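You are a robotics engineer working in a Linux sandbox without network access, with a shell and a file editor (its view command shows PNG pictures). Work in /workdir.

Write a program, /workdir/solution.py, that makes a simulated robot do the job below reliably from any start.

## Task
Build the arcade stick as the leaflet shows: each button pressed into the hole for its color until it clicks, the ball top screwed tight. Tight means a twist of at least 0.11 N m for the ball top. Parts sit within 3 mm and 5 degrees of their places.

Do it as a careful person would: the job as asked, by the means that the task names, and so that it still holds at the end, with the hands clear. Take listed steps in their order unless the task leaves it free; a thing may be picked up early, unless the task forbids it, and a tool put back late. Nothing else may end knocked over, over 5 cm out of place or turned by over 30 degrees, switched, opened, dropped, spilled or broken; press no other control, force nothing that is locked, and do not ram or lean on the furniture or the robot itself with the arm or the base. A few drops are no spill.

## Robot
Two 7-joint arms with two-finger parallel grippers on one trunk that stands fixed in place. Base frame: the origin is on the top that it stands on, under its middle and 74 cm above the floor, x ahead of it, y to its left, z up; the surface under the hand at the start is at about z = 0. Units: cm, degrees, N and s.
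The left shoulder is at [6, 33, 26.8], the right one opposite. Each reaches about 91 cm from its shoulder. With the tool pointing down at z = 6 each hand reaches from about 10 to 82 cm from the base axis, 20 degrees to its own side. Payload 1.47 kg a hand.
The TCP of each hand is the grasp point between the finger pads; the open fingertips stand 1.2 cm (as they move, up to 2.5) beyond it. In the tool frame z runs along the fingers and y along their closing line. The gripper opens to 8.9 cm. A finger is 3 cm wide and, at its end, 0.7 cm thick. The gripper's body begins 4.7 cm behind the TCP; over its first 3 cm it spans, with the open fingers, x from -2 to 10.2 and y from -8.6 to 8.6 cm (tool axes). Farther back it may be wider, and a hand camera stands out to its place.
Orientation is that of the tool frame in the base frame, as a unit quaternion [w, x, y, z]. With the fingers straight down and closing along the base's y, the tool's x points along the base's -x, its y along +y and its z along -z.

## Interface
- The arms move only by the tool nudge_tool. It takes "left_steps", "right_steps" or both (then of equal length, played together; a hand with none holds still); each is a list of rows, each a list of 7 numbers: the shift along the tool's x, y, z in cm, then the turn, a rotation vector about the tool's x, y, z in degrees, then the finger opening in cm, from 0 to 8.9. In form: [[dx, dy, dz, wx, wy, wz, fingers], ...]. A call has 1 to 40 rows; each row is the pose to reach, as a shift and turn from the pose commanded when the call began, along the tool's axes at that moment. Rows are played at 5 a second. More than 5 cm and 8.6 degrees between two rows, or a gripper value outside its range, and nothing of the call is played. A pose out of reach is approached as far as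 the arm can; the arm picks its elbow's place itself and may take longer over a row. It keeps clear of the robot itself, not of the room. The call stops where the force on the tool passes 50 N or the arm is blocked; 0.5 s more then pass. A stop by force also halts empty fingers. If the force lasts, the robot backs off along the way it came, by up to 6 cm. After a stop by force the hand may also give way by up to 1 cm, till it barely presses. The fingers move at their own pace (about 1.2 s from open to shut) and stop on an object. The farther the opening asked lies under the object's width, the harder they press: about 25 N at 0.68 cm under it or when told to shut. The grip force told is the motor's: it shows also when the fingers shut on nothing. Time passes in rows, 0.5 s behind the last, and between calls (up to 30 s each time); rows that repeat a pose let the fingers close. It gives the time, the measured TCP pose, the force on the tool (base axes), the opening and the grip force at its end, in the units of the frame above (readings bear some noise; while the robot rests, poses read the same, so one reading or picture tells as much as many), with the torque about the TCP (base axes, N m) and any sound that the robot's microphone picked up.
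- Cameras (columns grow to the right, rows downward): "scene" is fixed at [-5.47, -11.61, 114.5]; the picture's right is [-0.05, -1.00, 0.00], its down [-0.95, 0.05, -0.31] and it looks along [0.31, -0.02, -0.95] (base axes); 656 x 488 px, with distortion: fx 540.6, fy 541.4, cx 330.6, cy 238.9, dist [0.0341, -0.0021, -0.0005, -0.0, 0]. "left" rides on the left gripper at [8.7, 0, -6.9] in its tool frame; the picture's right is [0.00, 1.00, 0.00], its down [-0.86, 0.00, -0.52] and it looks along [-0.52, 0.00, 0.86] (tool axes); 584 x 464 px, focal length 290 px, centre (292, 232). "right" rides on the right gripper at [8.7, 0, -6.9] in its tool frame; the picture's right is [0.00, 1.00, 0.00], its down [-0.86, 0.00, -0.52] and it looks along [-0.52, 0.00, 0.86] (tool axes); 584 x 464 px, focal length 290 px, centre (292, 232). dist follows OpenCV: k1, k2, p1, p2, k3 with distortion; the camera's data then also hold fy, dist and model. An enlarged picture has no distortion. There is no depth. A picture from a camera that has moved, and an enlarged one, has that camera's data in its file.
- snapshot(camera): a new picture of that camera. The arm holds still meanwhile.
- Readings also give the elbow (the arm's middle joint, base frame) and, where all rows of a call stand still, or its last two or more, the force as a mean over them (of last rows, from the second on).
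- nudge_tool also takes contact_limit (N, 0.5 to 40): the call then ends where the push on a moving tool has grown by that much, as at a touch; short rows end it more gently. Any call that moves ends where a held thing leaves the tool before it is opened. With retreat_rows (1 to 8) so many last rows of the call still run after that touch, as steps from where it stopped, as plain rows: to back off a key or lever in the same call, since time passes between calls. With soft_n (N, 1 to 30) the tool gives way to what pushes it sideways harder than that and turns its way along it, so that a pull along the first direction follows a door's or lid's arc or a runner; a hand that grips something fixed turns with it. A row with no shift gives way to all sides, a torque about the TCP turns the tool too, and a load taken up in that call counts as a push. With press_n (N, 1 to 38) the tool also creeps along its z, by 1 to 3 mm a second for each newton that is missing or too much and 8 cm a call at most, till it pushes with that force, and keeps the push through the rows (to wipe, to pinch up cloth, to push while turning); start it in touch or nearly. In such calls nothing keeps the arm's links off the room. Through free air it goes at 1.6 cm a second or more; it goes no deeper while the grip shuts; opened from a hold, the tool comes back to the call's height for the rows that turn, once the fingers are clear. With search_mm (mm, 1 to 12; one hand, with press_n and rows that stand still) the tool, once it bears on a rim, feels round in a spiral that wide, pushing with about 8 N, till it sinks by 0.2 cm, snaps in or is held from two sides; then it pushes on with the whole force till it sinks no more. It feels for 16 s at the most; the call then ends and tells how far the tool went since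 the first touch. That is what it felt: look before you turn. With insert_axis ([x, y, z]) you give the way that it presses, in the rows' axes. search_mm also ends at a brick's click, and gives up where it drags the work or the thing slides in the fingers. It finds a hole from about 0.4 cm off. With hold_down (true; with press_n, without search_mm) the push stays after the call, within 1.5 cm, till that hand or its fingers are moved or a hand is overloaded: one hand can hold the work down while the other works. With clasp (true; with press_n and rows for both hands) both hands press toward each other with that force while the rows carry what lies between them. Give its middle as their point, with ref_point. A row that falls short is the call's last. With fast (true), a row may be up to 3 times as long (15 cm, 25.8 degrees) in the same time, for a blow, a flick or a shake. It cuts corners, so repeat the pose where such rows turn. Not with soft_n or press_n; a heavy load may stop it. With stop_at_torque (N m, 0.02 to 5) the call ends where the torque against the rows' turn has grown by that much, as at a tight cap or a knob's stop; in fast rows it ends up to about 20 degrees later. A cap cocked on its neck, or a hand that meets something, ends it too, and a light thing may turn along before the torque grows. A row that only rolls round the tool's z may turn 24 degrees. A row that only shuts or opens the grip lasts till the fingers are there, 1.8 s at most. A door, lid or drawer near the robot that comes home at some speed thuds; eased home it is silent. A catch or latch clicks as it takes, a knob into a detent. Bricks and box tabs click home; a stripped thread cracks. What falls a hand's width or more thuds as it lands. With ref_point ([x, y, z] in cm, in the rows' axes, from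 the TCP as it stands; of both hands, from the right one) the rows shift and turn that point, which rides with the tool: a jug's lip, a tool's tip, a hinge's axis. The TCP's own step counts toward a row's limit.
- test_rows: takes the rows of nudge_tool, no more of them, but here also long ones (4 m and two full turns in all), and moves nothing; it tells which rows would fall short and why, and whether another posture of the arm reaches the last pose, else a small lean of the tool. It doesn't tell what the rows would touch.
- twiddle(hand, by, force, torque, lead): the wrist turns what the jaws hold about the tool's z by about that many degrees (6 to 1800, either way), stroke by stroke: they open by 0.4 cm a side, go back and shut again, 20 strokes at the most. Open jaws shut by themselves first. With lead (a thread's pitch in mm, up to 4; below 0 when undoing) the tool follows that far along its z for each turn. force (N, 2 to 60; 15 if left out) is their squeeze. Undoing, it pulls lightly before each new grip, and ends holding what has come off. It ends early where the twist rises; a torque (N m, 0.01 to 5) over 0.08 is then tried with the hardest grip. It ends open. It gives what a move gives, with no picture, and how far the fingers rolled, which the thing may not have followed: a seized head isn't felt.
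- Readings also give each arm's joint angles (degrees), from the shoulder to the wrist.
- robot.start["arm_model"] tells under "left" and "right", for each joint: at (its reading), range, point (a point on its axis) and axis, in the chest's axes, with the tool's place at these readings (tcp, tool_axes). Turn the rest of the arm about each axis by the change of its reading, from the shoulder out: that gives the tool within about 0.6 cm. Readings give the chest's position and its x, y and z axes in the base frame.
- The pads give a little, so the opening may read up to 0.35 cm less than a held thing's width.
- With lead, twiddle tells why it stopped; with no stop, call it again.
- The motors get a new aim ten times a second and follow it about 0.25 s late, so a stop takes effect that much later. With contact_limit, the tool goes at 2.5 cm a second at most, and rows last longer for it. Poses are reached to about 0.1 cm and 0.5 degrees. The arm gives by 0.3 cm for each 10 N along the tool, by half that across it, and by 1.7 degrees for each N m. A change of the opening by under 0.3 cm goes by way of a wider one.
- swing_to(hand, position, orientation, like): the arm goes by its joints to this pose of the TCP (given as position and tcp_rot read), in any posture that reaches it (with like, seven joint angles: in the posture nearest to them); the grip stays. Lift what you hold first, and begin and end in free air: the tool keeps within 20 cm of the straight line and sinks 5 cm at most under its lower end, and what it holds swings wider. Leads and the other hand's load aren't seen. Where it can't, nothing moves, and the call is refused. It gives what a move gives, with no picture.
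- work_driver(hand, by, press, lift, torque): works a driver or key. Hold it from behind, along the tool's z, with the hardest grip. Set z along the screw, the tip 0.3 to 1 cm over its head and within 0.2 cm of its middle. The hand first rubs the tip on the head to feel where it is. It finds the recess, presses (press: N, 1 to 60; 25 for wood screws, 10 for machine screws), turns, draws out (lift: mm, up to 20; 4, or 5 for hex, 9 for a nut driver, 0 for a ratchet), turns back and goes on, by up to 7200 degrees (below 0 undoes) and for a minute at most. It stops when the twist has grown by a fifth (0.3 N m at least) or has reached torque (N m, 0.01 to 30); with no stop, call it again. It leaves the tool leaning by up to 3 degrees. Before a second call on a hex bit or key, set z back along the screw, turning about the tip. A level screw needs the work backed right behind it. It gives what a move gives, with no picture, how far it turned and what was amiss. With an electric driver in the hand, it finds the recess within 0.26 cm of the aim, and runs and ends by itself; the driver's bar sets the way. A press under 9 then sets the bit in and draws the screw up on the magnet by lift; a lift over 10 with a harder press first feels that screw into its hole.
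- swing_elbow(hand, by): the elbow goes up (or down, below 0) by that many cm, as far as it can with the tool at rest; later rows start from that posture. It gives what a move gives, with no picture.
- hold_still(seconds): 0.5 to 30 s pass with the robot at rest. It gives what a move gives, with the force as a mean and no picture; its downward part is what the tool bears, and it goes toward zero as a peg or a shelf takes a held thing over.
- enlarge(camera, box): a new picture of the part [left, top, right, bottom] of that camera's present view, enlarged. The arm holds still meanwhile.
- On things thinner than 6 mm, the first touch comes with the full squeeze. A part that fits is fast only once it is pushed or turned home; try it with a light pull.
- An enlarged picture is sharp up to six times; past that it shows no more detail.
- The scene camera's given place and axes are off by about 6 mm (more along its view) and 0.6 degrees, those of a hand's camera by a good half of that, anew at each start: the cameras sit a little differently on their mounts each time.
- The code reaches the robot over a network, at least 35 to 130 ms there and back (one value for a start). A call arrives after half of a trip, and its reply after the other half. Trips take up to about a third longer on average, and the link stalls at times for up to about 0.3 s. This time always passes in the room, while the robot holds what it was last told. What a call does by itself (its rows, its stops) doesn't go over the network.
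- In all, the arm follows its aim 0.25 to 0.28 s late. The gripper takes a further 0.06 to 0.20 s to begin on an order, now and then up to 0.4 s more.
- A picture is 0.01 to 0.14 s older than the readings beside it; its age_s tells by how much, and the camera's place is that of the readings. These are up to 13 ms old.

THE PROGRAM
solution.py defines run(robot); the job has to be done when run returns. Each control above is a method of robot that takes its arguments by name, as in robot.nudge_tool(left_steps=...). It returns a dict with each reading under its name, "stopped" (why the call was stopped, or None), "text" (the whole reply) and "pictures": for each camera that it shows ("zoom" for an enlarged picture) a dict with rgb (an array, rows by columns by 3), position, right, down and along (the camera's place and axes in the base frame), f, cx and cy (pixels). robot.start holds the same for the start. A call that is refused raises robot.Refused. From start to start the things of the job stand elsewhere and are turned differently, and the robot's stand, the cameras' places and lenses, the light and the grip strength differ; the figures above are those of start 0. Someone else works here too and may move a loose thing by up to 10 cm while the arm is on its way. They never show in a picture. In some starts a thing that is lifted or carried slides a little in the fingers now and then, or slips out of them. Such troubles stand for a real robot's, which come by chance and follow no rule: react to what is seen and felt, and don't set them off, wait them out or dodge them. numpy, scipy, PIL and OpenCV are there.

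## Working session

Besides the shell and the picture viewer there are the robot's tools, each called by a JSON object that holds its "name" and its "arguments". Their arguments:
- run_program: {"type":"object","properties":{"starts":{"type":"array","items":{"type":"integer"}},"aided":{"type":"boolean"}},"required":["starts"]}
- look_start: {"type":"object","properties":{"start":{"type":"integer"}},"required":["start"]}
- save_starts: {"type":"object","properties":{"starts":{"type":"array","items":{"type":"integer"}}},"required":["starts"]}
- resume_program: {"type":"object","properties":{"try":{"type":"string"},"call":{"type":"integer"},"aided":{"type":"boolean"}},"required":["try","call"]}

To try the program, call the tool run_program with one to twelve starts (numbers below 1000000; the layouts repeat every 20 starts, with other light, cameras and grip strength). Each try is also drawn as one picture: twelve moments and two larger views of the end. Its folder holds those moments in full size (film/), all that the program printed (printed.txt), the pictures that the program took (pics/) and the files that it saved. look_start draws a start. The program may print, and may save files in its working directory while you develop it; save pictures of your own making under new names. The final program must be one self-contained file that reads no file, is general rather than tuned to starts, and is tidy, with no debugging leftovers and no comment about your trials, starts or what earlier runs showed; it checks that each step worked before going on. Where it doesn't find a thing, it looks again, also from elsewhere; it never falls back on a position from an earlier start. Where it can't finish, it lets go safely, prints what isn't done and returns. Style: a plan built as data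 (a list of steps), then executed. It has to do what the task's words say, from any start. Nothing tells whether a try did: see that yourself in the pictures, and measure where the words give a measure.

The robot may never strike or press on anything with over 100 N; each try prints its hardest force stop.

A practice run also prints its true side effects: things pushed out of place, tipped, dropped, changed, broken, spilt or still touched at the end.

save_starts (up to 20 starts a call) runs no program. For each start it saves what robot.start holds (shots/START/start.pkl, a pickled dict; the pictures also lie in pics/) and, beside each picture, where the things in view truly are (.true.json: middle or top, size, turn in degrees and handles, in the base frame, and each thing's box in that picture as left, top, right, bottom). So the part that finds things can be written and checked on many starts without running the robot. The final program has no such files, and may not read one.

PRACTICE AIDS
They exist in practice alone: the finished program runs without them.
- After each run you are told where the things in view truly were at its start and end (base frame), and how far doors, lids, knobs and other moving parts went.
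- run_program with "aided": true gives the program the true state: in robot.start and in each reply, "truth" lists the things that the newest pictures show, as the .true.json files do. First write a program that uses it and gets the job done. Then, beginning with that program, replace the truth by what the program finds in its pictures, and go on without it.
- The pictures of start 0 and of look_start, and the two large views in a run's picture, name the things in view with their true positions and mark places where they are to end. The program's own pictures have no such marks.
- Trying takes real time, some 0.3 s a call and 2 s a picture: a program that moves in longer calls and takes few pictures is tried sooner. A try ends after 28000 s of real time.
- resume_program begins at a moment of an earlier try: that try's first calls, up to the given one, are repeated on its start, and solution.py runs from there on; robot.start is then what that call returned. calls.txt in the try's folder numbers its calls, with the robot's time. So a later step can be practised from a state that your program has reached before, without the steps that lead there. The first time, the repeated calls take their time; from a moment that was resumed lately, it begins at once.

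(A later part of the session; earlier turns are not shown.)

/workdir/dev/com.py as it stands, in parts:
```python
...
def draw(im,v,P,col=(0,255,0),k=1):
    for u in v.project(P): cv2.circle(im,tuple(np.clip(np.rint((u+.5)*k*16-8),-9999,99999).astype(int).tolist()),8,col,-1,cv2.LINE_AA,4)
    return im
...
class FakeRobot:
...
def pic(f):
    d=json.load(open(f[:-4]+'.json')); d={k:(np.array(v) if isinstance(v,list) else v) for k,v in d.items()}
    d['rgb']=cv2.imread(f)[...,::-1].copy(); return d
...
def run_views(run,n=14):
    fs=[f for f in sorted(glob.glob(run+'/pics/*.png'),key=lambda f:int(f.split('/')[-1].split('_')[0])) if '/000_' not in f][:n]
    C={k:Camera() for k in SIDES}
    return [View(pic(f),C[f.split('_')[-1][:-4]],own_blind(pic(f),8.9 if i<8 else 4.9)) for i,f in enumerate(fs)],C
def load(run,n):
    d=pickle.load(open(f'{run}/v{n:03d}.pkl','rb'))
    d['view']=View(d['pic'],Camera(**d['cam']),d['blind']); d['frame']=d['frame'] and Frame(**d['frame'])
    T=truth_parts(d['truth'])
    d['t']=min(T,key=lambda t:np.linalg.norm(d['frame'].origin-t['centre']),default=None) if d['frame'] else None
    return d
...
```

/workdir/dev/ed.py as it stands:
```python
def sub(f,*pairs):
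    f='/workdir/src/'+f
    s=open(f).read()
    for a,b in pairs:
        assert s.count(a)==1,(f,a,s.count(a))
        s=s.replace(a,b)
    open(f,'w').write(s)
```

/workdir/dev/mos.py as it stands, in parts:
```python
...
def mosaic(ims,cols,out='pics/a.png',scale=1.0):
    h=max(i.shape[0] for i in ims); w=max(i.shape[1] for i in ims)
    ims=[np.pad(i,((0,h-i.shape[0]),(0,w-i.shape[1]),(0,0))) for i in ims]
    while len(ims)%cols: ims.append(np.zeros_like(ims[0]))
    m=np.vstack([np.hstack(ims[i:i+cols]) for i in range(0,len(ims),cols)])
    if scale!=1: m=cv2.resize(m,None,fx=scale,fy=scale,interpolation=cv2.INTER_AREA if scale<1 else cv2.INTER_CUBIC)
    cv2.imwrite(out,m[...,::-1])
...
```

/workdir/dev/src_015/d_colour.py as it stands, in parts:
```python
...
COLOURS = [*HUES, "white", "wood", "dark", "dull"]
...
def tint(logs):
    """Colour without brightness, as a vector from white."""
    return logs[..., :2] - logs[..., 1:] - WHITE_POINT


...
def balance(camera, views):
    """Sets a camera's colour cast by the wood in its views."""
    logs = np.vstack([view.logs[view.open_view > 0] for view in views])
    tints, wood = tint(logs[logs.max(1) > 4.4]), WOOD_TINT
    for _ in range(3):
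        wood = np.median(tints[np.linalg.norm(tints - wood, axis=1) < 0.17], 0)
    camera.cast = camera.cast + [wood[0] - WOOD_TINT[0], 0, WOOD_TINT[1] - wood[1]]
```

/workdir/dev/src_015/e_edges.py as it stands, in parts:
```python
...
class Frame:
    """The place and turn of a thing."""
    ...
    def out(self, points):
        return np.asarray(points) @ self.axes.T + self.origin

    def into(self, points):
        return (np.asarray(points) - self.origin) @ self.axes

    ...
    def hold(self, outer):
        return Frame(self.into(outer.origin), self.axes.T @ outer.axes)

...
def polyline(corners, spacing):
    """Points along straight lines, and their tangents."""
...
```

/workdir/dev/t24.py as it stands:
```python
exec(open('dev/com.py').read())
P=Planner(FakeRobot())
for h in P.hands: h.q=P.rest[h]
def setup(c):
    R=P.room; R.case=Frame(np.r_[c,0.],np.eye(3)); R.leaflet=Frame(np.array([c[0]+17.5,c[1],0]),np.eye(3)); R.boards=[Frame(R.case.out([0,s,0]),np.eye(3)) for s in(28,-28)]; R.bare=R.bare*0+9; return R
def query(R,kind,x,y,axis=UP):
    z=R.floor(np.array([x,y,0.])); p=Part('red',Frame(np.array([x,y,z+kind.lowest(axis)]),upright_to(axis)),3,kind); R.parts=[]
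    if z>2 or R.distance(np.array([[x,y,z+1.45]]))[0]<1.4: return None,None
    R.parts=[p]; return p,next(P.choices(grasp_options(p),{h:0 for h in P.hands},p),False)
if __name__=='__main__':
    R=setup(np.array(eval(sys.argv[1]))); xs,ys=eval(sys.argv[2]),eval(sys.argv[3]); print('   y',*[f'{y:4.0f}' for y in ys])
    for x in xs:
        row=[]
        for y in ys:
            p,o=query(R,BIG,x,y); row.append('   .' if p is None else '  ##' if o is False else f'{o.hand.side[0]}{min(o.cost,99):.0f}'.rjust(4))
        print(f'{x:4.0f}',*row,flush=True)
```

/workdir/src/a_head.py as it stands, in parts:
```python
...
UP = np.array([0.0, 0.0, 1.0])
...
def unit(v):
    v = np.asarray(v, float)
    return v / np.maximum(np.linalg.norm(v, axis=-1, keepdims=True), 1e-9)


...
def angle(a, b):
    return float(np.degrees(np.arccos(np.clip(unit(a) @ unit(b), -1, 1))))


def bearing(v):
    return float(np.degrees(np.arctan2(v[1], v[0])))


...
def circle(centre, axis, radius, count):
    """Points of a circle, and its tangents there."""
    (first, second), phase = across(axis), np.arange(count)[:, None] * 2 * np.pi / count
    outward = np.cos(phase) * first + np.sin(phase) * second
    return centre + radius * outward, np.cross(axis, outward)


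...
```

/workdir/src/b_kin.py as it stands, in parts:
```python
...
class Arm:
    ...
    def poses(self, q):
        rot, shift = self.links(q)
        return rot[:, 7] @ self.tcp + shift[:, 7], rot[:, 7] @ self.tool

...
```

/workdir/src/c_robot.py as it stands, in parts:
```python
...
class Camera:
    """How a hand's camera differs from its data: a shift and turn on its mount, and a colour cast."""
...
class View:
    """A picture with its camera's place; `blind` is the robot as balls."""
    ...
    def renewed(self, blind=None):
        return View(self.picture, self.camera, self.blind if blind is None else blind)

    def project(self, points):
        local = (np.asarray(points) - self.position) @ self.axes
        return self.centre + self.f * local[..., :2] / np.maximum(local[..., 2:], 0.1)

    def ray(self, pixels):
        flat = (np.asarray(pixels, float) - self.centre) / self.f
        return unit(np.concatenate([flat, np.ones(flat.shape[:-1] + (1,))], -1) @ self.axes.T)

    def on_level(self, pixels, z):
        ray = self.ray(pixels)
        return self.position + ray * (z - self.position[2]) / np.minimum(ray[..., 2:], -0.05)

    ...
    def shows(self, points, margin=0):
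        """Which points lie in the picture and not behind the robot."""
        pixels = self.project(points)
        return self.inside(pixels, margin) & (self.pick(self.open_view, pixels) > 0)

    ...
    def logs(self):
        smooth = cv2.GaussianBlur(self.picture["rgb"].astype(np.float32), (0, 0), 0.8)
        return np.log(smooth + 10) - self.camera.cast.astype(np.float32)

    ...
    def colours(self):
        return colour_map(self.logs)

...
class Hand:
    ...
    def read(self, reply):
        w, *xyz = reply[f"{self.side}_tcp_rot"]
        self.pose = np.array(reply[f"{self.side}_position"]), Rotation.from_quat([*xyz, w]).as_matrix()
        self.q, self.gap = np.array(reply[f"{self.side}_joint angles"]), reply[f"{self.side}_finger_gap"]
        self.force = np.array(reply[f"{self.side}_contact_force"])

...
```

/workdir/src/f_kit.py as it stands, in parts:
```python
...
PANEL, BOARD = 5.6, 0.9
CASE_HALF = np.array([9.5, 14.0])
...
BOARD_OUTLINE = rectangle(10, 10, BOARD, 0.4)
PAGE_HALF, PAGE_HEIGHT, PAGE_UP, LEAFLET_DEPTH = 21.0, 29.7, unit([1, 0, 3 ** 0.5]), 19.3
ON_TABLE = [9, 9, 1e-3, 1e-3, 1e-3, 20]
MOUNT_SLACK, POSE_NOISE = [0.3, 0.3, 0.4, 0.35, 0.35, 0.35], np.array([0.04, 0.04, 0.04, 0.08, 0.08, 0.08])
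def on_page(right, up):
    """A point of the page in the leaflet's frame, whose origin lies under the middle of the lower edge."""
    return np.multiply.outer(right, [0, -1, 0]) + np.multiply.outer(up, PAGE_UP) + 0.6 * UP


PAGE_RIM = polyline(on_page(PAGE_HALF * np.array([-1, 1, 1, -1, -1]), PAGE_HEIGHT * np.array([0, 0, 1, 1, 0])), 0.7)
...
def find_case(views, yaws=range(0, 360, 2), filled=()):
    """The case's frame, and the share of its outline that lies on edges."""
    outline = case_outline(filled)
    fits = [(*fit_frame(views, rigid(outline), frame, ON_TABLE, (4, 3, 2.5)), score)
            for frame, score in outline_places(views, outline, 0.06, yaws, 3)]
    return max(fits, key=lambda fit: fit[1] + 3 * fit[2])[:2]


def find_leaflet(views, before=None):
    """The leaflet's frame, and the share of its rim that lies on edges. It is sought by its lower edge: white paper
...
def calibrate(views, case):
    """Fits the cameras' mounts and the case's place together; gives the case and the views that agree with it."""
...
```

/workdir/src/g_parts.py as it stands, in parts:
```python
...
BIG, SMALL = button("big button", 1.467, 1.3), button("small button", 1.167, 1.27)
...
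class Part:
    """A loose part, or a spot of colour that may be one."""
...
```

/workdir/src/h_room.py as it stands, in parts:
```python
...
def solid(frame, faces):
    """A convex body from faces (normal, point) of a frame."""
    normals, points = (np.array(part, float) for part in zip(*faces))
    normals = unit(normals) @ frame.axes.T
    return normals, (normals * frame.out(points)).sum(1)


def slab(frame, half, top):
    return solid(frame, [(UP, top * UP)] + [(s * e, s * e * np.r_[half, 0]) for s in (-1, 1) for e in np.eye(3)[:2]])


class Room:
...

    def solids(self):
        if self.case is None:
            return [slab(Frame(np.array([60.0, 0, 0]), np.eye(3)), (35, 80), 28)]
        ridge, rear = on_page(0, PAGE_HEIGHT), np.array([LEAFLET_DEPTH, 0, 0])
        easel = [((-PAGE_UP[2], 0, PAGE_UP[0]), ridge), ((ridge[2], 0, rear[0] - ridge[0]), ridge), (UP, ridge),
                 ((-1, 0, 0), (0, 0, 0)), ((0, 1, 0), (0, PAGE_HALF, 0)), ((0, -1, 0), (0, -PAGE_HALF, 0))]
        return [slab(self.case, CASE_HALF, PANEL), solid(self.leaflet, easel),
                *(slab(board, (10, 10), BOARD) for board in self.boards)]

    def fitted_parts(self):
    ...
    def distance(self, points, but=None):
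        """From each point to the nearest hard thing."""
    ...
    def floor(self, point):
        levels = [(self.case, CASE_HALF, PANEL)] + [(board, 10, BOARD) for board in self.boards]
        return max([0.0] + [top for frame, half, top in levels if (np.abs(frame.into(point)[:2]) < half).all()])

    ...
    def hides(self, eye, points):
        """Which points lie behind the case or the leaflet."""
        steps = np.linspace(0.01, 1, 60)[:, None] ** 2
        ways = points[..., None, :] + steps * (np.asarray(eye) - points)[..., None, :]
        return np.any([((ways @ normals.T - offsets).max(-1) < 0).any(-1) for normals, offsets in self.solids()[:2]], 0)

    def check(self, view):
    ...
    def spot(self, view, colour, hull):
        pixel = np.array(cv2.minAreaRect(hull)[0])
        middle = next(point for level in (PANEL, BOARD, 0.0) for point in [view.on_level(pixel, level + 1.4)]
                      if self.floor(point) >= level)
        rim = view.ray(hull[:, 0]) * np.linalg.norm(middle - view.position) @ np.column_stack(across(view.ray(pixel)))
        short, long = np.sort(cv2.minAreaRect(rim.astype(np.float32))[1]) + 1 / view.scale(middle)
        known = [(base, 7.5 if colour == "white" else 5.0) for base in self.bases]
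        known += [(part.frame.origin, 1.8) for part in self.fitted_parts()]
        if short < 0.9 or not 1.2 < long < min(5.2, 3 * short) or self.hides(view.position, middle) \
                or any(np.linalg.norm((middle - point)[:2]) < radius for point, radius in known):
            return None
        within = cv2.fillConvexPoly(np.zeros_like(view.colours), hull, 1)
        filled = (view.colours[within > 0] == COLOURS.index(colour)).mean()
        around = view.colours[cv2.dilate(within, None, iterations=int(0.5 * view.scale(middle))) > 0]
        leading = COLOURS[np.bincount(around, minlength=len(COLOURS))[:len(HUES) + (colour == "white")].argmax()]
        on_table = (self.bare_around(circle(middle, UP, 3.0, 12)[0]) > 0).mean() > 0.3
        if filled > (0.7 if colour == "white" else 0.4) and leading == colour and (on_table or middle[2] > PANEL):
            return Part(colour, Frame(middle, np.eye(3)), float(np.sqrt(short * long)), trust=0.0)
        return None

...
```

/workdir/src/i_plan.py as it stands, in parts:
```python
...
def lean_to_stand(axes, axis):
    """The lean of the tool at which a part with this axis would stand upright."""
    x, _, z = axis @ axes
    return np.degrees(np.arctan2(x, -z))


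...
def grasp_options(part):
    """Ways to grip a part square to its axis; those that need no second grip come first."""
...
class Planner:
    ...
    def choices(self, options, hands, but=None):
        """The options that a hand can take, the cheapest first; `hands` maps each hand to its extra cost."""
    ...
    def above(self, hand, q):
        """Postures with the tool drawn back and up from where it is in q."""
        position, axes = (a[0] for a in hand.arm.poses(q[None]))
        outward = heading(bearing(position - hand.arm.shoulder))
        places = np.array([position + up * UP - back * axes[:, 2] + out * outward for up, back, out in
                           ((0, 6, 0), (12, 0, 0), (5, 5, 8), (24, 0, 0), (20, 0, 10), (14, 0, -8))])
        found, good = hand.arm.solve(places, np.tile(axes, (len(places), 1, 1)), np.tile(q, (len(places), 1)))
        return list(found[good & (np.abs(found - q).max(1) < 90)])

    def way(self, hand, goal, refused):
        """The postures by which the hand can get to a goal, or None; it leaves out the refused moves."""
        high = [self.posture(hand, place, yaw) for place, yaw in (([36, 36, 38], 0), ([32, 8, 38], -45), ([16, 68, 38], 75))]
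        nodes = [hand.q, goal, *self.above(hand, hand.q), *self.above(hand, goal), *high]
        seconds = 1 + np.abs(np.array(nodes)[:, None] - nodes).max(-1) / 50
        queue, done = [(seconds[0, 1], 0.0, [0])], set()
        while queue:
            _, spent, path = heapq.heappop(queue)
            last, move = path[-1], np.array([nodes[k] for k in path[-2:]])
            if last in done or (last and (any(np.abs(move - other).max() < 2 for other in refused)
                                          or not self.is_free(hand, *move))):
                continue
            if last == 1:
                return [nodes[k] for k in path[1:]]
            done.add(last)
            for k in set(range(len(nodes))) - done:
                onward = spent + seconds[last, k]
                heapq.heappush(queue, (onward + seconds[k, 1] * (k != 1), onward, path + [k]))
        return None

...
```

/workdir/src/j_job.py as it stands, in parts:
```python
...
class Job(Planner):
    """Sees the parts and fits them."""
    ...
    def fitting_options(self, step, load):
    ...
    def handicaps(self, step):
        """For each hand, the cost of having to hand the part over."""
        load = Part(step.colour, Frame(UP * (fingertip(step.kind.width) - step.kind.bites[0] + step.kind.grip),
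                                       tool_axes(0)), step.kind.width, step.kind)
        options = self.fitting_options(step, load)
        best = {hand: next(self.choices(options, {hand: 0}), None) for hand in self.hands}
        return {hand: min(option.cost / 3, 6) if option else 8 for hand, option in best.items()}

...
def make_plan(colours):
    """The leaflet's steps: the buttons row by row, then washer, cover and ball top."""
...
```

```bash
cd /workdir && for d in runs/01[2-9]_*; do n=$(grep -c 'slipped' $d/log.txt 2>/dev/null); m=$(grep -c -E 'has moved|gone|not where' $d/log.txt 2>/dev/null); echo -n "${d#runs/}:$n/$m  "; done; echo; grep -h -B4 -A3 'slipped' runs/01[2-9]_*/log.txt | cut -c1-170; cat runs/019_start63/calls.txt | sed -n 1,3p
```

```text
012_start10:0/0  013_start10:0/2  014_start40:0/0  014_start41:0/0  014_start43:0/0  014_start45:0/0  014_start52:0/0  014_start55:0/0  014_start56:0/0  014_start58:0/0  015_start0:0/2  015_start1:0/1  015_start10:0/1  015_start16:0/1  016_start62:1/0  016_start63:0/0  016_start65:0/0  016_start67:1/1  016_start69:0/0  016_start71:0/1  016_start72:0/3  016_start73:0/2  016_start74:0/0  016_start75:0/0  016_start78:0/0  016_start79:0/0  017_start67:0/0  018_start41:0/2  018_start44:0/0  018_start46:0/2  018_start48:0/0  018_start57:0/0  018_start63:0/21  018_start67:0/0  018_start72:0/0  019_start41:0/0  019_start42:0/0  019_start47:0/0  019_start49:0/0  019_start50:0/1  019_start63:1/0  
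304/206   again [ 0.   -0.03  0.01] 0.88 tilt 0 ERR [-0.08  0.01  0.  ] small green button T0 #17
308/208   pick left 1.3 lean 0 [-0.    0.02 -0.03] [-20.6 -12.1  -0.3 168.2   0.2  24.1  54.1] 
311/209   grip 2.74 [-0.    0.02 -0.02] 
317/212     call swing_to stopped (left hand): the held thing left the tool; the commanded pose is now the measured one None 
317/212   ! it slipped out of the fingers 
390/246   round [31.51  0.03 -0.  ] 0.99 0.89 [('green', array([47.65, 22.85,  1.4 ]), 3.0), ('white', array([38.06, 10.17,  7.  ]), 2.0), ('purple', array([73.61, 20.54,
394/250   examine green [47.75 22.93  1.4 ] small button green 0.75 tilt 83 ERR [0.11 0.02 0.02] small green button T83 #18
406/257   again [-0.08  0.08  0.01] 0.66 tilt 83 ERR [0.03 0.11 0.04] small green button T83 #19
--
358/242   examine teal [ 34.55 -64.17   1.4 ] big button teal 0.92 tilt 0 ERR [-0.05  0.1  -0.03] big teal button T0 #19
362/247   again [ 0.02  0.   -0.03] 0.9 tilt 0 ERR [-0.02  0.11 -0.06] big teal button T0 #20
367/249   pick right 0.9 lean 0 [-0.19 -0.01 -0.04] [-49.6  11.8   1.4 139.   -0.5  29.2  57.4] 
369/250   grip 3.28 [-0.14 -0.05 -0.02] 
371/251   ! it slipped out of the fingers 
437/284   round [ 31.42 -20.04   0.  ] 0.81 0.87 [('white', array([25.78, 65.8 ,  1.4 ]), 1.0), ('orange', array([ 17.41, -16.54,   1.4 ]), 1.0), ('white', array([30.84, 
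442/288   examine teal [ 32.92 -69.9    1.4 ] big button teal 0.88 tilt 180 ERR [-0.03  0.09  0.06] big teal button T180 #21
448/293   again [-0.03  0.   -0.06] 0.88 tilt 179 ERR [-0.06  0.09  0.01] big teal button T180 #22
--
447/302   pick right 1.0 lean 0 [-0.01 -0.    0.02] [ 11.4  18.1  -0.3 129.2  -0.1  32.7 116.4] 
449/303   grip 3.33 [-0.01 -0.    0.03] 
453/306     call swing_to None thud 
455/307     call swing_to stopped (right hand): the held thing left the tool; the commanded pose is now the measured one None 
455/307   ! it slipped out of the fingers 
546/349   round [31.47 -0.01  0.  ] 0.98 0.93 [('white', array([-5.62, 40.63,  1.4 ]), 1.0), ('orange', array([34.39, -4.77,  7.  ]), 1.0), ('teal', array([28.73, -5.67, 
551/353   examine yellow [ 24.38 -44.03   1.4 ] big button yellow 0.94 tilt 1 ERR [-0.12  0.04  0.02] big yellow button T0 #31
556/358   again [ 0.   -0.01 -0.05] 0.91 tilt 0 ERR [-0.12  0.03 -0.03] big yellow button T0 #32
1 1.4 s nudge_tool
2 2.5 s nudge_tool
3 4.0 s swing_to
```

```bash
cd /workdir && ls runs/019_start63/pics | sed -n 1,400p | grep png | tr '\n' ' ' | cut -c1-2500
```

```text
000_left.png 000_right.png 000_scene.png 008_left.png 011_left.png 013_left.png 015_left.png 024_right.png 027_right.png 029_right.png 031_right.png 037_right.png 040_right.png 044_right.png 055_left.png 059_left.png 062_left.png 066_left.png 067_zoom.png 071_left.png 072_zoom.png 078_left.png 079_zoom.png 090_left.png 091_zoom.png 102_left.png 103_zoom.png 108_left.png 109_zoom.png 118_left.png 119_zoom.png 122_left.png 123_zoom.png 140_left.png 141_zoom.png 153_right.png 154_zoom.png 164_right.png 165_zoom.png 167_right.png 168_zoom.png 186_left.png 187_zoom.png 193_left.png 194_zoom.png 203_left.png 204_zoom.png 206_left.png 207_zoom.png 222_left.png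 223_zoom.png 228_left.png 229_zoom.png 238_left.png 239_zoom.png 241_left.png 242_zoom.png 257_left.png 258_zoom.png 268_right.png 269_zoom.png 278_right.png 279_zoom.png 281_right.png 282_zoom.png 297_right.png 298_zoom.png 302_right.png 303_zoom.png 313_right.png 314_zoom.png 316_right.png 317_zoom.png 333_right.png 334_zoom.png 338_right.png 339_zoom.png 353_left.png 355_left.png 357_left.png 359_left.png 366_right.png 368_right.png 370_right.png 372_right.png 380_left.png 383_left.png 392_right.png 395_right.png 396_zoom.png 400_right.png 401_zoom.png 410_right.png 411_zoom.png 413_right.png 414_zoom.png 428_right.png 429_zoom.png 434_right.png 435_zoom.png 445_right.png 446_zoom.png 448_right.png 449_zoom.png 466_left.png 468_left.png 470_left.png 472_left.png 479_right.png 481_right.png 483_right.png 485_right.png 492_left.png 496_left.png 504_right.png 511_left.png 513_left.png 515_left.png 517_left.png 523_right.png 525_right.png 527_right.png 529_right.png 537_left.png 540_left.png 547_right.png 551_right.png 552_zoom.png 556_right.png 557_zoom.png 565_right.png 566_zoom.png 568_right.png 569_zoom.png 583_right.png 584_zoom.png 589_right.png 590_zoom.png 598_right.png 599_zoom.png 601_right.png 602_zoom.png 616_right.png 617_zoom.png 621_right.png 622_zoom.png 631_right.png 632_zoom.png 634_right.png 635_zoom.png 651_left.png 653_left.png 655_left.png 657_left.png 664_right.png 666_right.png 668_right.png 670_right.png 677_left.png 680_left.png 689_right.png 695_left.png 697_left.png 699_left.png 701_left.png 707_right.png 709_right.png 711_right.png 713_right.png 721_left.png 724_left.png 731_right.png 734_right.png 735_zoom.png 739_right.png 740_zoom.png 745_right.png 746_zoom.png 756_right.png 757_zoom.png 759_right.png 760_zoom.png 768_right.png 769_zoom.png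 772_right.png 773_zoom.png 778_right
```

```bash
cd /workdir && cat dev/mos.py; python - <<'E'
exec(open('dev/com.py').read())
ims=[]
for n in ('366_right','368_right','370_right','372_right','479_right','481_right','483_right','485_right'):
    p=pic(f'runs/019_start63/pics/{n}.png'); v=View(p,Camera(),np.zeros((0,4)))
    im=p['rgb'].copy(); u=v.project(np.array([55.9,-13.2,1.7])); print(n,u,p['position'])
    cv2.circle(im,tuple(np.clip(u,-999,999).astype(int).tolist()),18,(0,255,0),1); ims.append(im)
mosaic(ims,4,scale=0.7)
E
```

```text
import sys,cv2,numpy as np,pickle
def mosaic(ims,cols,out='pics/a.png',scale=1.0):
    h=max(i.shape[0] for i in ims); w=max(i.shape[1] for i in ims)
    ims=[np.pad(i,((0,h-i.shape[0]),(0,w-i.shape[1]),(0,0))) for i in ims]
    while len(ims)%cols: ims.append(np.zeros_like(ims[0]))
    m=np.vstack([np.hstack(ims[i:i+cols]) for i in range(0,len(ims),cols)])
    if scale!=1: m=cv2.resize(m,None,fx=scale,fy=scale,interpolation=cv2.INTER_AREA if scale<1 else cv2.INTER_CUBIC)
    cv2.imwrite(out,m[...,::-1])
if __name__=='__main__':
    cols=int(sys.argv[1]); sc=float(sys.argv[2])
    mosaic([pickle.load(open(f,'rb'))['rgb'] if f.endswith('pkl') else cv2.imread(f)[...,::-1] for f in sys.argv[3:]],cols,scale=sc)
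366_right [343.26 260.96] [ 21.86 -29.94  50.02]
368_right [ 75.17 200.39] [ 41.89 -50.02  50.02]
370_right [305.44  61.65] [ 47.84 -13.95  50.05]
372_right [404.4  278.63] [17.88 -2.07 48.02]
479_right [294.31 265.05] [ 26.92 -14.01  52.03]
481_right [161.16 319.55] [ 29.86 -45.92  51.99]
483_right [193.05 -18.56] [ 35.84 -26.93  52.06]
485_right [516.8   53.27] [21.96 -4.05 52.04]
```

View /workdir/pics/a.png

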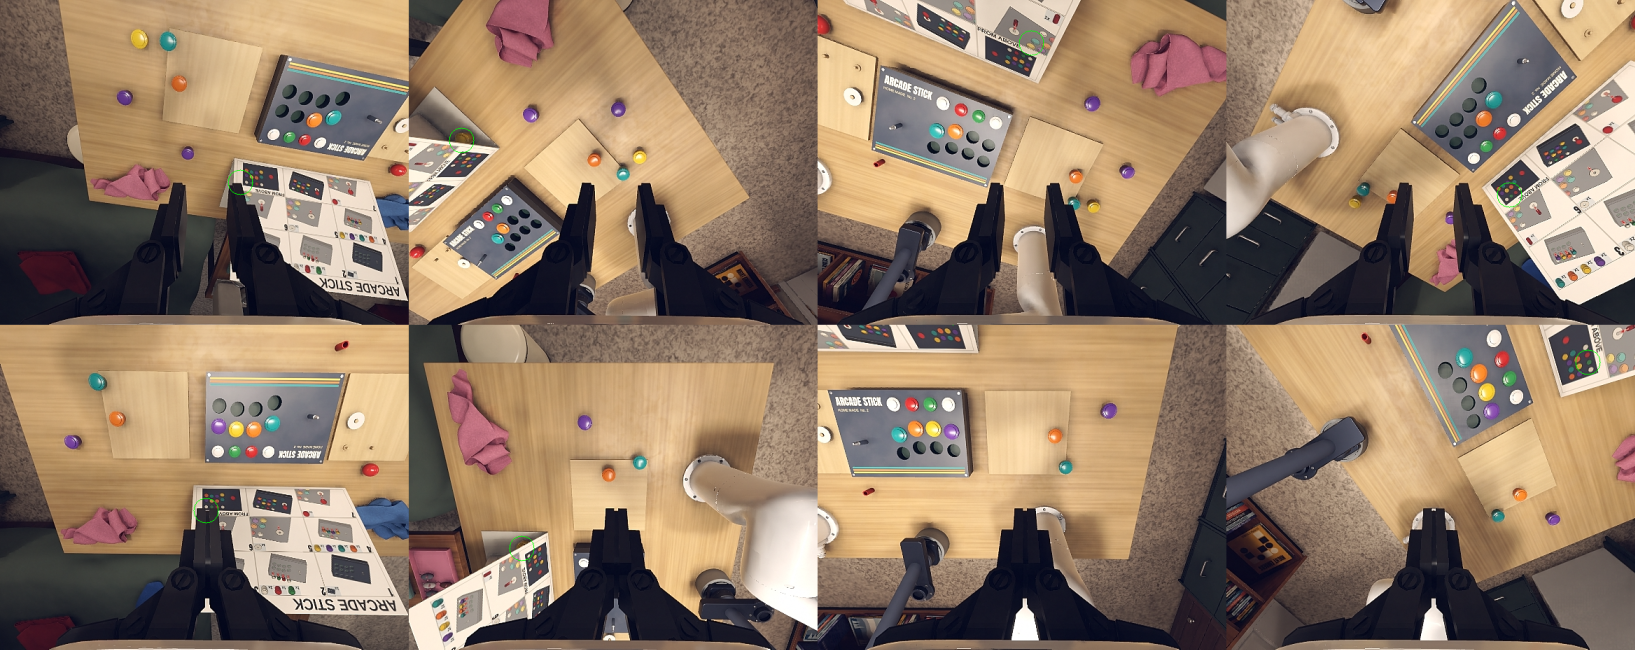

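```bash
cd /workdir && python - <<'E'
exec(open('dev/com.py').read())
V,C=run_views('runs/019_start63',8)
for c in C.values(): balance(c,[v.renewed() for v in V if v.camera is c])
V=[v.renewed() for v in V]; case,ag=calibrate(V,find_case(V)[0]); V=[v.renewed() for v in V]
f,s=find_leaflet(V); print(f.origin,bearing(f.axes[:,0]))
right, up = np.meshgrid(np.arange(-PAGE_HALF, PAGE_HALF, .05), np.arange(PAGE_HEIGHT, 0, -.05))
P=f.out(on_page(right,up)); v=max(V,key=lambda v:v.shows(P).mean())
a=cv2.remap(v.picture['rgb'],v.project(P).astype(np.float32),None,cv2.INTER_CUBIC)
p=pic('runs/019_start63/pics/368_right.png'); w=View(p,C['right'],np.zeros((0,4)))
im=cv2.resize(p['rgb'],None,fx=4,fy=4,interpolation=cv2.INTER_CUBIC)
base=polyline([(0,-21,.3),(19.3,-21,.3),(19.3,21,.3)],1)[0]
draw(im,w,f.out(base),k=4); draw(im,w,f.out(PAGE_RIM[0]),(255,0,0),k=4)
print(COLOURS[w.colours[203,76]],tint(w.logs[203,76]),w.logs[203,76])
mosaic([a,im[450:1050,0:600]],2)
E
```

```text
[49.15  3.83  0.  ] -0.574440779703143
wood [0.22 0.39] [4.83 4.57 4.11]
```

View /workdir/pics/a.png

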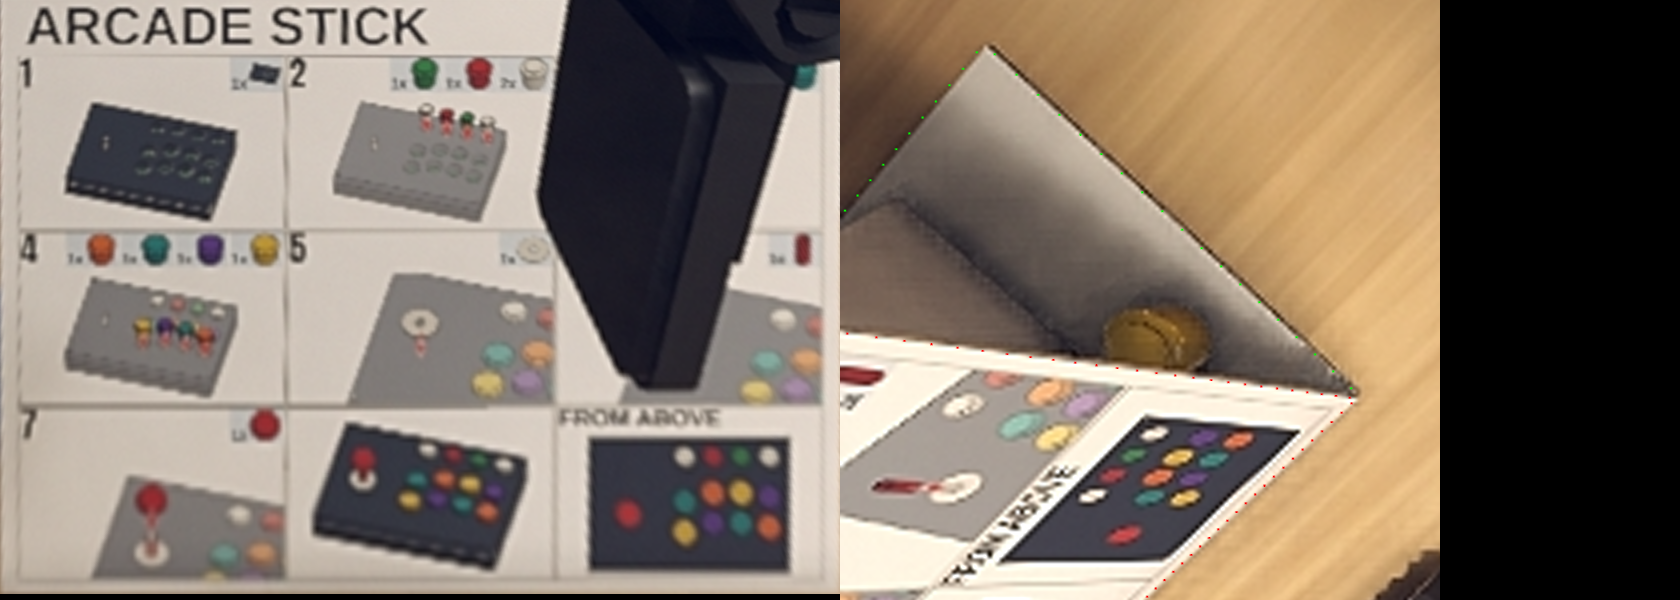

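```bash
cd /workdir && python - <<'E'
exec(open('dev/com.py').read())
V,C=run_views('runs/019_start63',8)
for c in C.values(): balance(c,[v.renewed() for v in V if v.camera is c])
V=[v.renewed() for v in V]; case,ag=calibrate(V,find_case(V)[0]); V=[v.renewed() for v in V]
f,s=find_leaflet(V)
p=pic('runs/019_start63/pics/368_right.png'); w=View(p,C['right'],np.zeros((0,4)))
px=lambda x,y:np.array([(x-840+.5)/4-.5,(450+y+.5)/4-.5])
for n,(x,y) in dict(legfoot=(903,199),rearcorner=(989,46),front=(1358,397),legrear=(842,230)).items(): print(n,f.into(w.on_level(px(x,y),0.3)))
# leg edge, assuming constant side offset
a=f.into(w.on_level(px(903,199),0.3)); e=f.into(w.position)
for q in ((990,275),(1060,345)):
    r=w.ray(px(*q))@f.axes; print(e+r*(a[1]-e[1])/r[1])
for q in ((1140,340),(1185,325)):
    c,r=np.rint(px(*q)).astype(int); print(COLOURS[w.colours[r,c]],tint(w.logs[r,c]),w.logs[r,c])
print(f.into([55.9,-13.2,1.7]))
E
```

```text
legfoot [ 17.96 -12.87   0.3 ]
rearcorner [ 19.1  -21.09   0.3 ]
front [  0.02 -20.91   0.3 ]
legrear [18.91 -9.65  0.3 ]
[ 13.76 -12.87   0.29]
[  9.86 -12.87   0.71]
yellow [0.23 0.64] [4.88 4.61 3.9 ]
yellow [0.27 0.52] [4.73 4.42 3.83]
[  6.92 -16.96   1.7 ]
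```

```bash
cd /workdir && cp -r src dev/src_019 && python - <<'E'
exec(open('dev/ed.py').read())
sub('f_kit.py',('''PAGE_HALF, PAGE_HEIGHT, PAGE_UP, LEAFLET_DEPTH = 21.0, 29.7, unit([1, 0, 3 ** 0.5]), 19.3
''','''PAGE_HALF, PAGE_HEIGHT, PAGE_UP = 21.0, 29.7, unit([1, 0, 3 ** 0.5])
LEAFLET_DEPTH, LEAFLET_FOOT, PROP_HALF = 19.3, 0.3, 13.0      # the page leans on a prop, and both stand on a flat foot
'''))
sub('h_room.py',('''    def solids(self):
        if self.case is None:
            return [slab(Frame(np.array([60.0, 0, 0]), np.eye(3)), (35, 80), 28)]
        ridge, rear = on_page(0, PAGE_HEIGHT), np.array([LEAFLET_DEPTH, 0, 0])
        easel = [((-PAGE_UP[2], 0, PAGE_UP[0]), ridge), ((ridge[2], 0, rear[0] - ridge[0]), ridge), (UP, ridge),
                 ((-1, 0, 0), (0, 0, 0)), ((0, 1, 0), (0, PAGE_HALF, 0)), ((0, -1, 0), (0, -PAGE_HALF, 0))]
        return [slab(self.case, CASE_HALF, PANEL), solid(self.leaflet, easel),
                *(slab(board, (10, 10), BOARD) for board in self.boards)]
''','''    def platforms(self):
        """The level things, as (frame, half size, top)."""
        foot = Frame(self.leaflet.out([LEAFLET_DEPTH / 2, 0, 0]), self.leaflet.axes)
        return [(self.case, CASE_HALF, PANEL), (foot, (LEAFLET_DEPTH / 2, PAGE_HALF), LEAFLET_FOOT),
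                *((board, (10, 10), BOARD) for board in self.boards)]

    def solids(self):
        """The page, its prop, the case and the low things; before they are known, a block that encloses them."""
        if self.case is None:
            return [slab(Frame(np.array([60.0, 0, 0]), np.eye(3)), (35, 80), 28)]
        ridge, front = on_page(0, PAGE_HEIGHT), np.cross(PAGE_UP, [0, 1, 0])
        backs = [(PAGE_HALF, (-front, ridge - front)), (PROP_HALF, ((ridge[2], 0, LEAFLET_DEPTH - ridge[0]), ridge))]
        return [solid(self.leaflet, [(front, ridge), back, (UP, ridge), ((-1, 0, 0), (0, 0, 0)),
                                     ((0, 1, 0), (0, half, 0)), ((0, -1, 0), (0, -half, 0))])
                for half, back in backs] + [slab(*platform) for platform in self.platforms()]
'''),
('''        levels = [(self.case, CASE_HALF, PANEL)] + [(board, 10, BOARD) for board in self.boards]
        return max([0.0] + [top for frame, half, top in levels if''','''        return max([0.0] + [top for frame, half, top in self.platforms() if'''),
('''        steps = np.linspace(0.01, 1, 60)[:, None] ** 2
        ways = points[..., None, :] + steps * (np.asarray(eye) - points)[..., None, :]
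        return np.any([((ways @ normals.T - offsets).max(-1) < 0).any(-1) for normals, offsets in self.solids()[:2]], 0)
''','''        hidden = False
        for normals, offsets in self.solids()[:3]:
            rate = (eye - points) @ normals.T + 1e-9
            crossing = (offsets - points @ normals.T) / rate
            hidden = hidden | (np.where(rate < 0, crossing, 0).max(-1) < np.where(rate > 0, crossing, 1).min(-1))
        return hidden
'''),
('(on_table or middle[2] > PANEL)','(on_table or self.floor(middle) > 0)'))
E
cat > dev/t28.py <<'E'
exec(open('dev/t24.py').read().split("if __name__")[0])
R=setup(np.array([31.5,0.])); R.leaflet=Frame(np.array([49.15,3.83,0]),np.eye(3))
print(R.hides(np.array([41.9,-50,50]),np.array([[55.9,-13.2,1.7],[55.9,-13.2,3.1],[55.9,-10,1.7],[55,0,1],[45,0,1],[20,10,1],[31,0,5.7],[31,0,5]])))
for x in (52,54,56,59,62,66):
    row=[]
    for y in (-20,-18,-16,-14,-13,-11.5):
        p,o=query(R,BIG,x,y); row.append('   .' if p is None else '  ##' if o is False else f'{o.hand.side[0]}{min(o.cost,99):.0f}/{lean_to_stand(o.axes,UP):.0f}'.rjust(8))
    print(x,*row,flush=True)
E
time python dev/t28.py
```

```text
[False  True  True  True False  True False  True]
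52    r2/10    .    .    .    .    .
54    r2/15    .   r14/70   ##   ##   ##
56    r4/15    .   r13/60   ##   ##   ##
59   r5/-15    .  r10/-40  r10/-40  r12/-40   r14/70
62   r4/-15    .   r7/-30   r8/-30   r8/-30   r11/50
66   r2/-10    .   r5/-20    r7/40   r7/-30    r8/50
real	1m51.248s
user	2m0.240s
sys	0m14.394s
```

```bash
cd /workdir && cat > dev/t29.py <<'E'
exec(open('dev/com.py').read())
J=Job(FakeRobot()); rng=np.random.default_rng(int(sys.argv[1])); plan=make_plan(['white','red','green','white','teal','orange','yellow','purple','yellow','purple','teal','orange'])
def setup(c,off):
    R=J.room; R.case=Frame(np.r_[c,0.],np.eye(3)); R.leaflet=Frame(np.array([c[0]+17.5,c[1]+off,0]),np.eye(3)); R.boards=[Frame(R.case.out([0,s,0]),np.eye(3)) for s in(28,-28)]; R.bare=R.bare*0+9; return R
def trial(c,off,xy,step):
    R=setup(np.array(c),off)
    for h in J.hands: h.q=J.rest[h]; h.load=None
    z=R.floor(np.r_[xy,0]); p=Part('red',Frame(np.r_[xy,z+1.4],np.eye(3)),3,step.kind); R.parts=[]
    if z>2 or 0<z<.5 or R.distance(np.r_[xy,z+1.45][None])[0]<1.4: return
    R.parts=[p]; o=next(J.choices(grasp_options(p),J.handicaps(step),p),None)
    if o is None: return
    h=o.hand; h.q=o.q; h.gap=step.kind.width; h.load=replace(p,frame=Frame(o.position,o.axes).hold(p.frame)); R.parts=[]
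    g=next(J.choices(J.fitting_options(step,h.load),{h:0}),None) if angle(h.load.frame.axes[:,2],-UP)<16 else None
    if g is None: return
    t=time.time(); w=J.way(h,g.q,[]); t=time.time()-t
    if w is None: print(xy,'no way'); return
    w=[h.q]+w; Q=np.vstack([np.linspace(a,b,20) for a,b in zip(w,w[1:])]); P=h.arm.poses(Q)[0]
    secs=sum(1+np.abs(a-b).max()/50 for a,b in zip(w,w[1:]))
    print(c,np.round(xy),step.hole,h.side[0],'n',len(w)-1,'zmax %.0f zmean %.0f len %.0f direct %.0f dq7 %.0f secs %.1f cpu %.1f'%(P[:,2].max(),P[:,2].mean(),np.linalg.norm(np.diff(P,axis=0),axis=1).sum(),np.linalg.norm(P[0]-P[-1]),abs(w[0][6]-w[-1][6]),secs,t),[tuple(np.rint(x).astype(int).tolist()) for x in h.arm.poses(np.array(w))[0]],flush=True)
trial((31.5,0),3.8,np.array([52,-24.]),plan[6])
for i in range(int(sys.argv[2])):
    c=(float(rng.choice([26.5,31.5])),float(rng.choice([0,-10,-15,-20]))); k=rng.integers(12); s=1 if k<4 else -1
    trial(c,rng.uniform(-6,8),np.array([rng.uniform(10,52),c[1]+s*rng.uniform(12,46)]),plan[k])
E
nproc; (python dev/t29.py 0 10 > /tmp/a0 & python dev/t29.py 1 10 > /tmp/a1; wait); cat /tmp/a0 /tmp/a1
```

```text
2
(31.5, 0) [ 52. -24.] 6 r n 2 zmax 38 zmean 25 len 78 direct 26 dq7 103 secs 4.5 cpu 0.1 [(52, -24, 8), (36, -36, 38), (33, -7, 14)]
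(31.5, -15.0) [ 11. -55.] 6 r n 1 zmax 13 zmean 11 len 46 direct 40 dq7 67 secs 3.1 cpu 0.0 [(11, -55, 8), (33, -22, 13)]
(26.5, -15.0) [ 41. -45.] 10 r n 1 zmax 14 zmean 13 len 31 direct 29 dq7 6 secs 2.5 cpu 0.0 [(41, -45, 8), (24, -22, 14)]
(31.5, -20.0) [46. -7.] 3 r n 1 zmax 14 zmean 12 len 27 direct 26 dq7 0 secs 1.7 cpu 0.0 [(46, -7, 8), (38, -31, 14)]
(31.5, -20.0) [ 46. -50.] 8 r n 2 zmax 15 zmean 13 len 44 direct 37 dq7 55 secs 3.3 cpu 0.0 [(46, -50, 8), (46, -50, 14), (28, -19, 14)]
(26.5, -15.0) [ 26. -61.] 7 r n 1 zmax 14 zmean 12 len 38 direct 35 dq7 78 secs 2.6 cpu 0.0 [(26, -61, 8), (28, -26, 14)]
(31.5, -20.0) [ 39. -45.] 4 r n 2 zmax 15 zmean 13 len 34 direct 27 dq7 48 secs 3.2 cpu 0.0 [(39, -45, 9), (39, -45, 15), (32, -19, 14)]
(26.5, -10.0) [ 25. -41.] 8 r n 2 zmax 19 zmean 15 len 42 direct 33 dq7 34 secs 3.8 cpu 0.0 [(25, -42, 9), (24, -10, 19), (23, -10, 13)]
(31.5, -10.0) [24. 15.] 3 r n 1 zmax 14 zmean 12 len 41 direct 39 dq7 94 secs 2.9 cpu 0.0 [(24, 15, 9), (38, -21, 14)]
(31.5, 0) [ 52. -24.] 6 r n 2 zmax 38 zmean 25 len 78 direct 26 dq7 103 secs 4.5 cpu 0.1 [(52, -24, 8), (36, -36, 38), (33, -7, 14)]
(31.5, -20.0) [ 27. -51.] 5 r n 1 zmax 14 zmean 11 len 30 direct 28 dq7 61 secs 2.2 cpu 0.0 [(27, -51, 9), (33, -23, 14)]
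(31.5, 0.0) [16. 26.] 3 r n 2 zmax 38 zmean 25 len 75 direct 42 dq7 157 secs 5.1 cpu 0.0 [(16, 25, 8), (32, -8, 38), (38, -11, 13)]
(31.5, 0.0) [ 22. -28.] 6 l n 1 zmax 14 zmean 12 len 25 direct 25 dq7 50 secs 2.0 cpu 0.0 [(22, -28, 9), (33, -7, 14)]
(26.5, 0.0) [ 40. -30.] 11 r n 1 zmax 14 zmean 11 len 27 direct 26 dq7 28 secs 1.9 cpu 0.0 [(40, -30, 8), (23, -11, 14)]
(31.5, -10.0) [ 32. -26.] 8 r n 2 zmax 14 zmean 12 len 25 direct 18 dq7 40 secs 3.1 cpu 0.0 [(32, -27, 8), (32, -28, 14), (28, -10, 13)]
(26.5, -10.0) [ 36. -53.] 7 r n 1 zmax 14 zmean 12 len 36 direct 34 dq7 57 secs 2.3 cpu 0.0 [(36, -53, 8), (28, -21, 14)]
(31.5, -20.0) [ 21. -61.] 10 r n 1 zmax 14 zmean 11 len 38 direct 35 dq7 74 secs 2.5 cpu 0.0 [(21, -61, 8), (29, -27, 14)]
```

```bash
cd /workdir && python - <<'E'
exec(open('dev/ed.py').read())
sub('i_plan.py',('''((0, 6, 0), (12, 0, 0), (5, 5, 8), (24, 0, 0), (20, 0, 10), (14, 0, -8))])''',
'''((0, 6, 0), (4, 0, -9), (4, 0, 9), (12, 0, 0), (5, 5, 8), (24, 0, 0), (20, 0, 10), (14, 0, -8))])'''),
('''        """The postures by which the hand can get to a goal, or None; it leaves out the refused moves."""
''','''        """The postures by which the hand can get to a goal, or None; it leaves out the refused moves.
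        A part is carried as low as can be."""
'''),
('''        nodes = [hand.q, goal, *self.above(hand, hand.q), *self.above(hand, goal), *high]
        seconds = 1 + np.abs(np.array(nodes)[:, None] - nodes).max(-1) / 50
        queue, done = [(seconds[0, 1], 0.0, [0])], set()
''','''        near = [q for between in np.linspace(hand.q, goal, 3 if hand.load else 2) for q in self.above(hand, between)]
        nodes = np.array([hand.q, goal, *near, *high])
        cost = 1 + np.abs(nodes[:, None] - nodes).max(-1) / 50
        if hand.load:
            heights = np.maximum(hand.arm.poses(nodes)[0][:, 2] / 12, 1)
            cost *= np.outer(heights, heights)
        queue, done = [(cost[0, 1], 0.0, [0])], set()
'''),
('''last, move = path[-1], np.array([nodes[k] for k in path[-2:]])''','''last, move = path[-1], nodes[path[-2:]]'''),
('''return [nodes[k] for k in path[1:]]''','''return list(nodes[path[1:]])'''),
('''                onward = spent + seconds[last, k]
                heapq.heappush(queue, (onward + seconds[k, 1] * (k != 1), onward, path + [k]))''','''                onward = spent + cost[last, k]
                heapq.heappush(queue, (onward + cost[k, 1] * (k != 1), onward, path + [k]))'''))
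E
(python dev/t29.py 2 45 > /tmp/a0 & python dev/t29.py 1 45 > /tmp/a1; wait); cat /tmp/a0 /tmp/a1 | wc -l;  cat /tmp/a0 /tmp/a1 | grep -v -E 'zmax 1[2-5]'
```

```text
65
(26.5, -15.0) [28. 20.] 3 r n 1 zmax 16 zmean 14 len 51 direct 46 dq7 113 secs 3.3 cpu 0.0 [(28, 20, 9), (33, -26, 14)]
(26.5, 0.0) [ 21. -21.] 8 l n 2 zmax 16 zmean 14 len 28 direct 22 dq7 19 secs 3.0 cpu 0.0 [(21, -21, 9), (21, -21, 15), (23, 1, 14)]
(31.5, -15.0) [19.  2.] 0 l n 2 zmax 17 zmean 13 len 45 direct 26 dq7 162 secs 5.8 cpu 0.0 [(19, 2, 8), (16, 10, 12), (38, -14, 14)]
(26.5, -20.0) [26. 25.] 2 r n 1 zmax 16 zmean 14 len 59 direct 53 dq7 119 secs 3.4 cpu 0.0 [(26, 25, 8), (33, -27, 14)]
(26.5, -15.0) [25. 23.] 2 r n 1 zmax 16 zmean 14 len 50 direct 46 dq7 109 secs 3.2 cpu 0.0 [(25, 23, 9), (33, -22, 14)]
```

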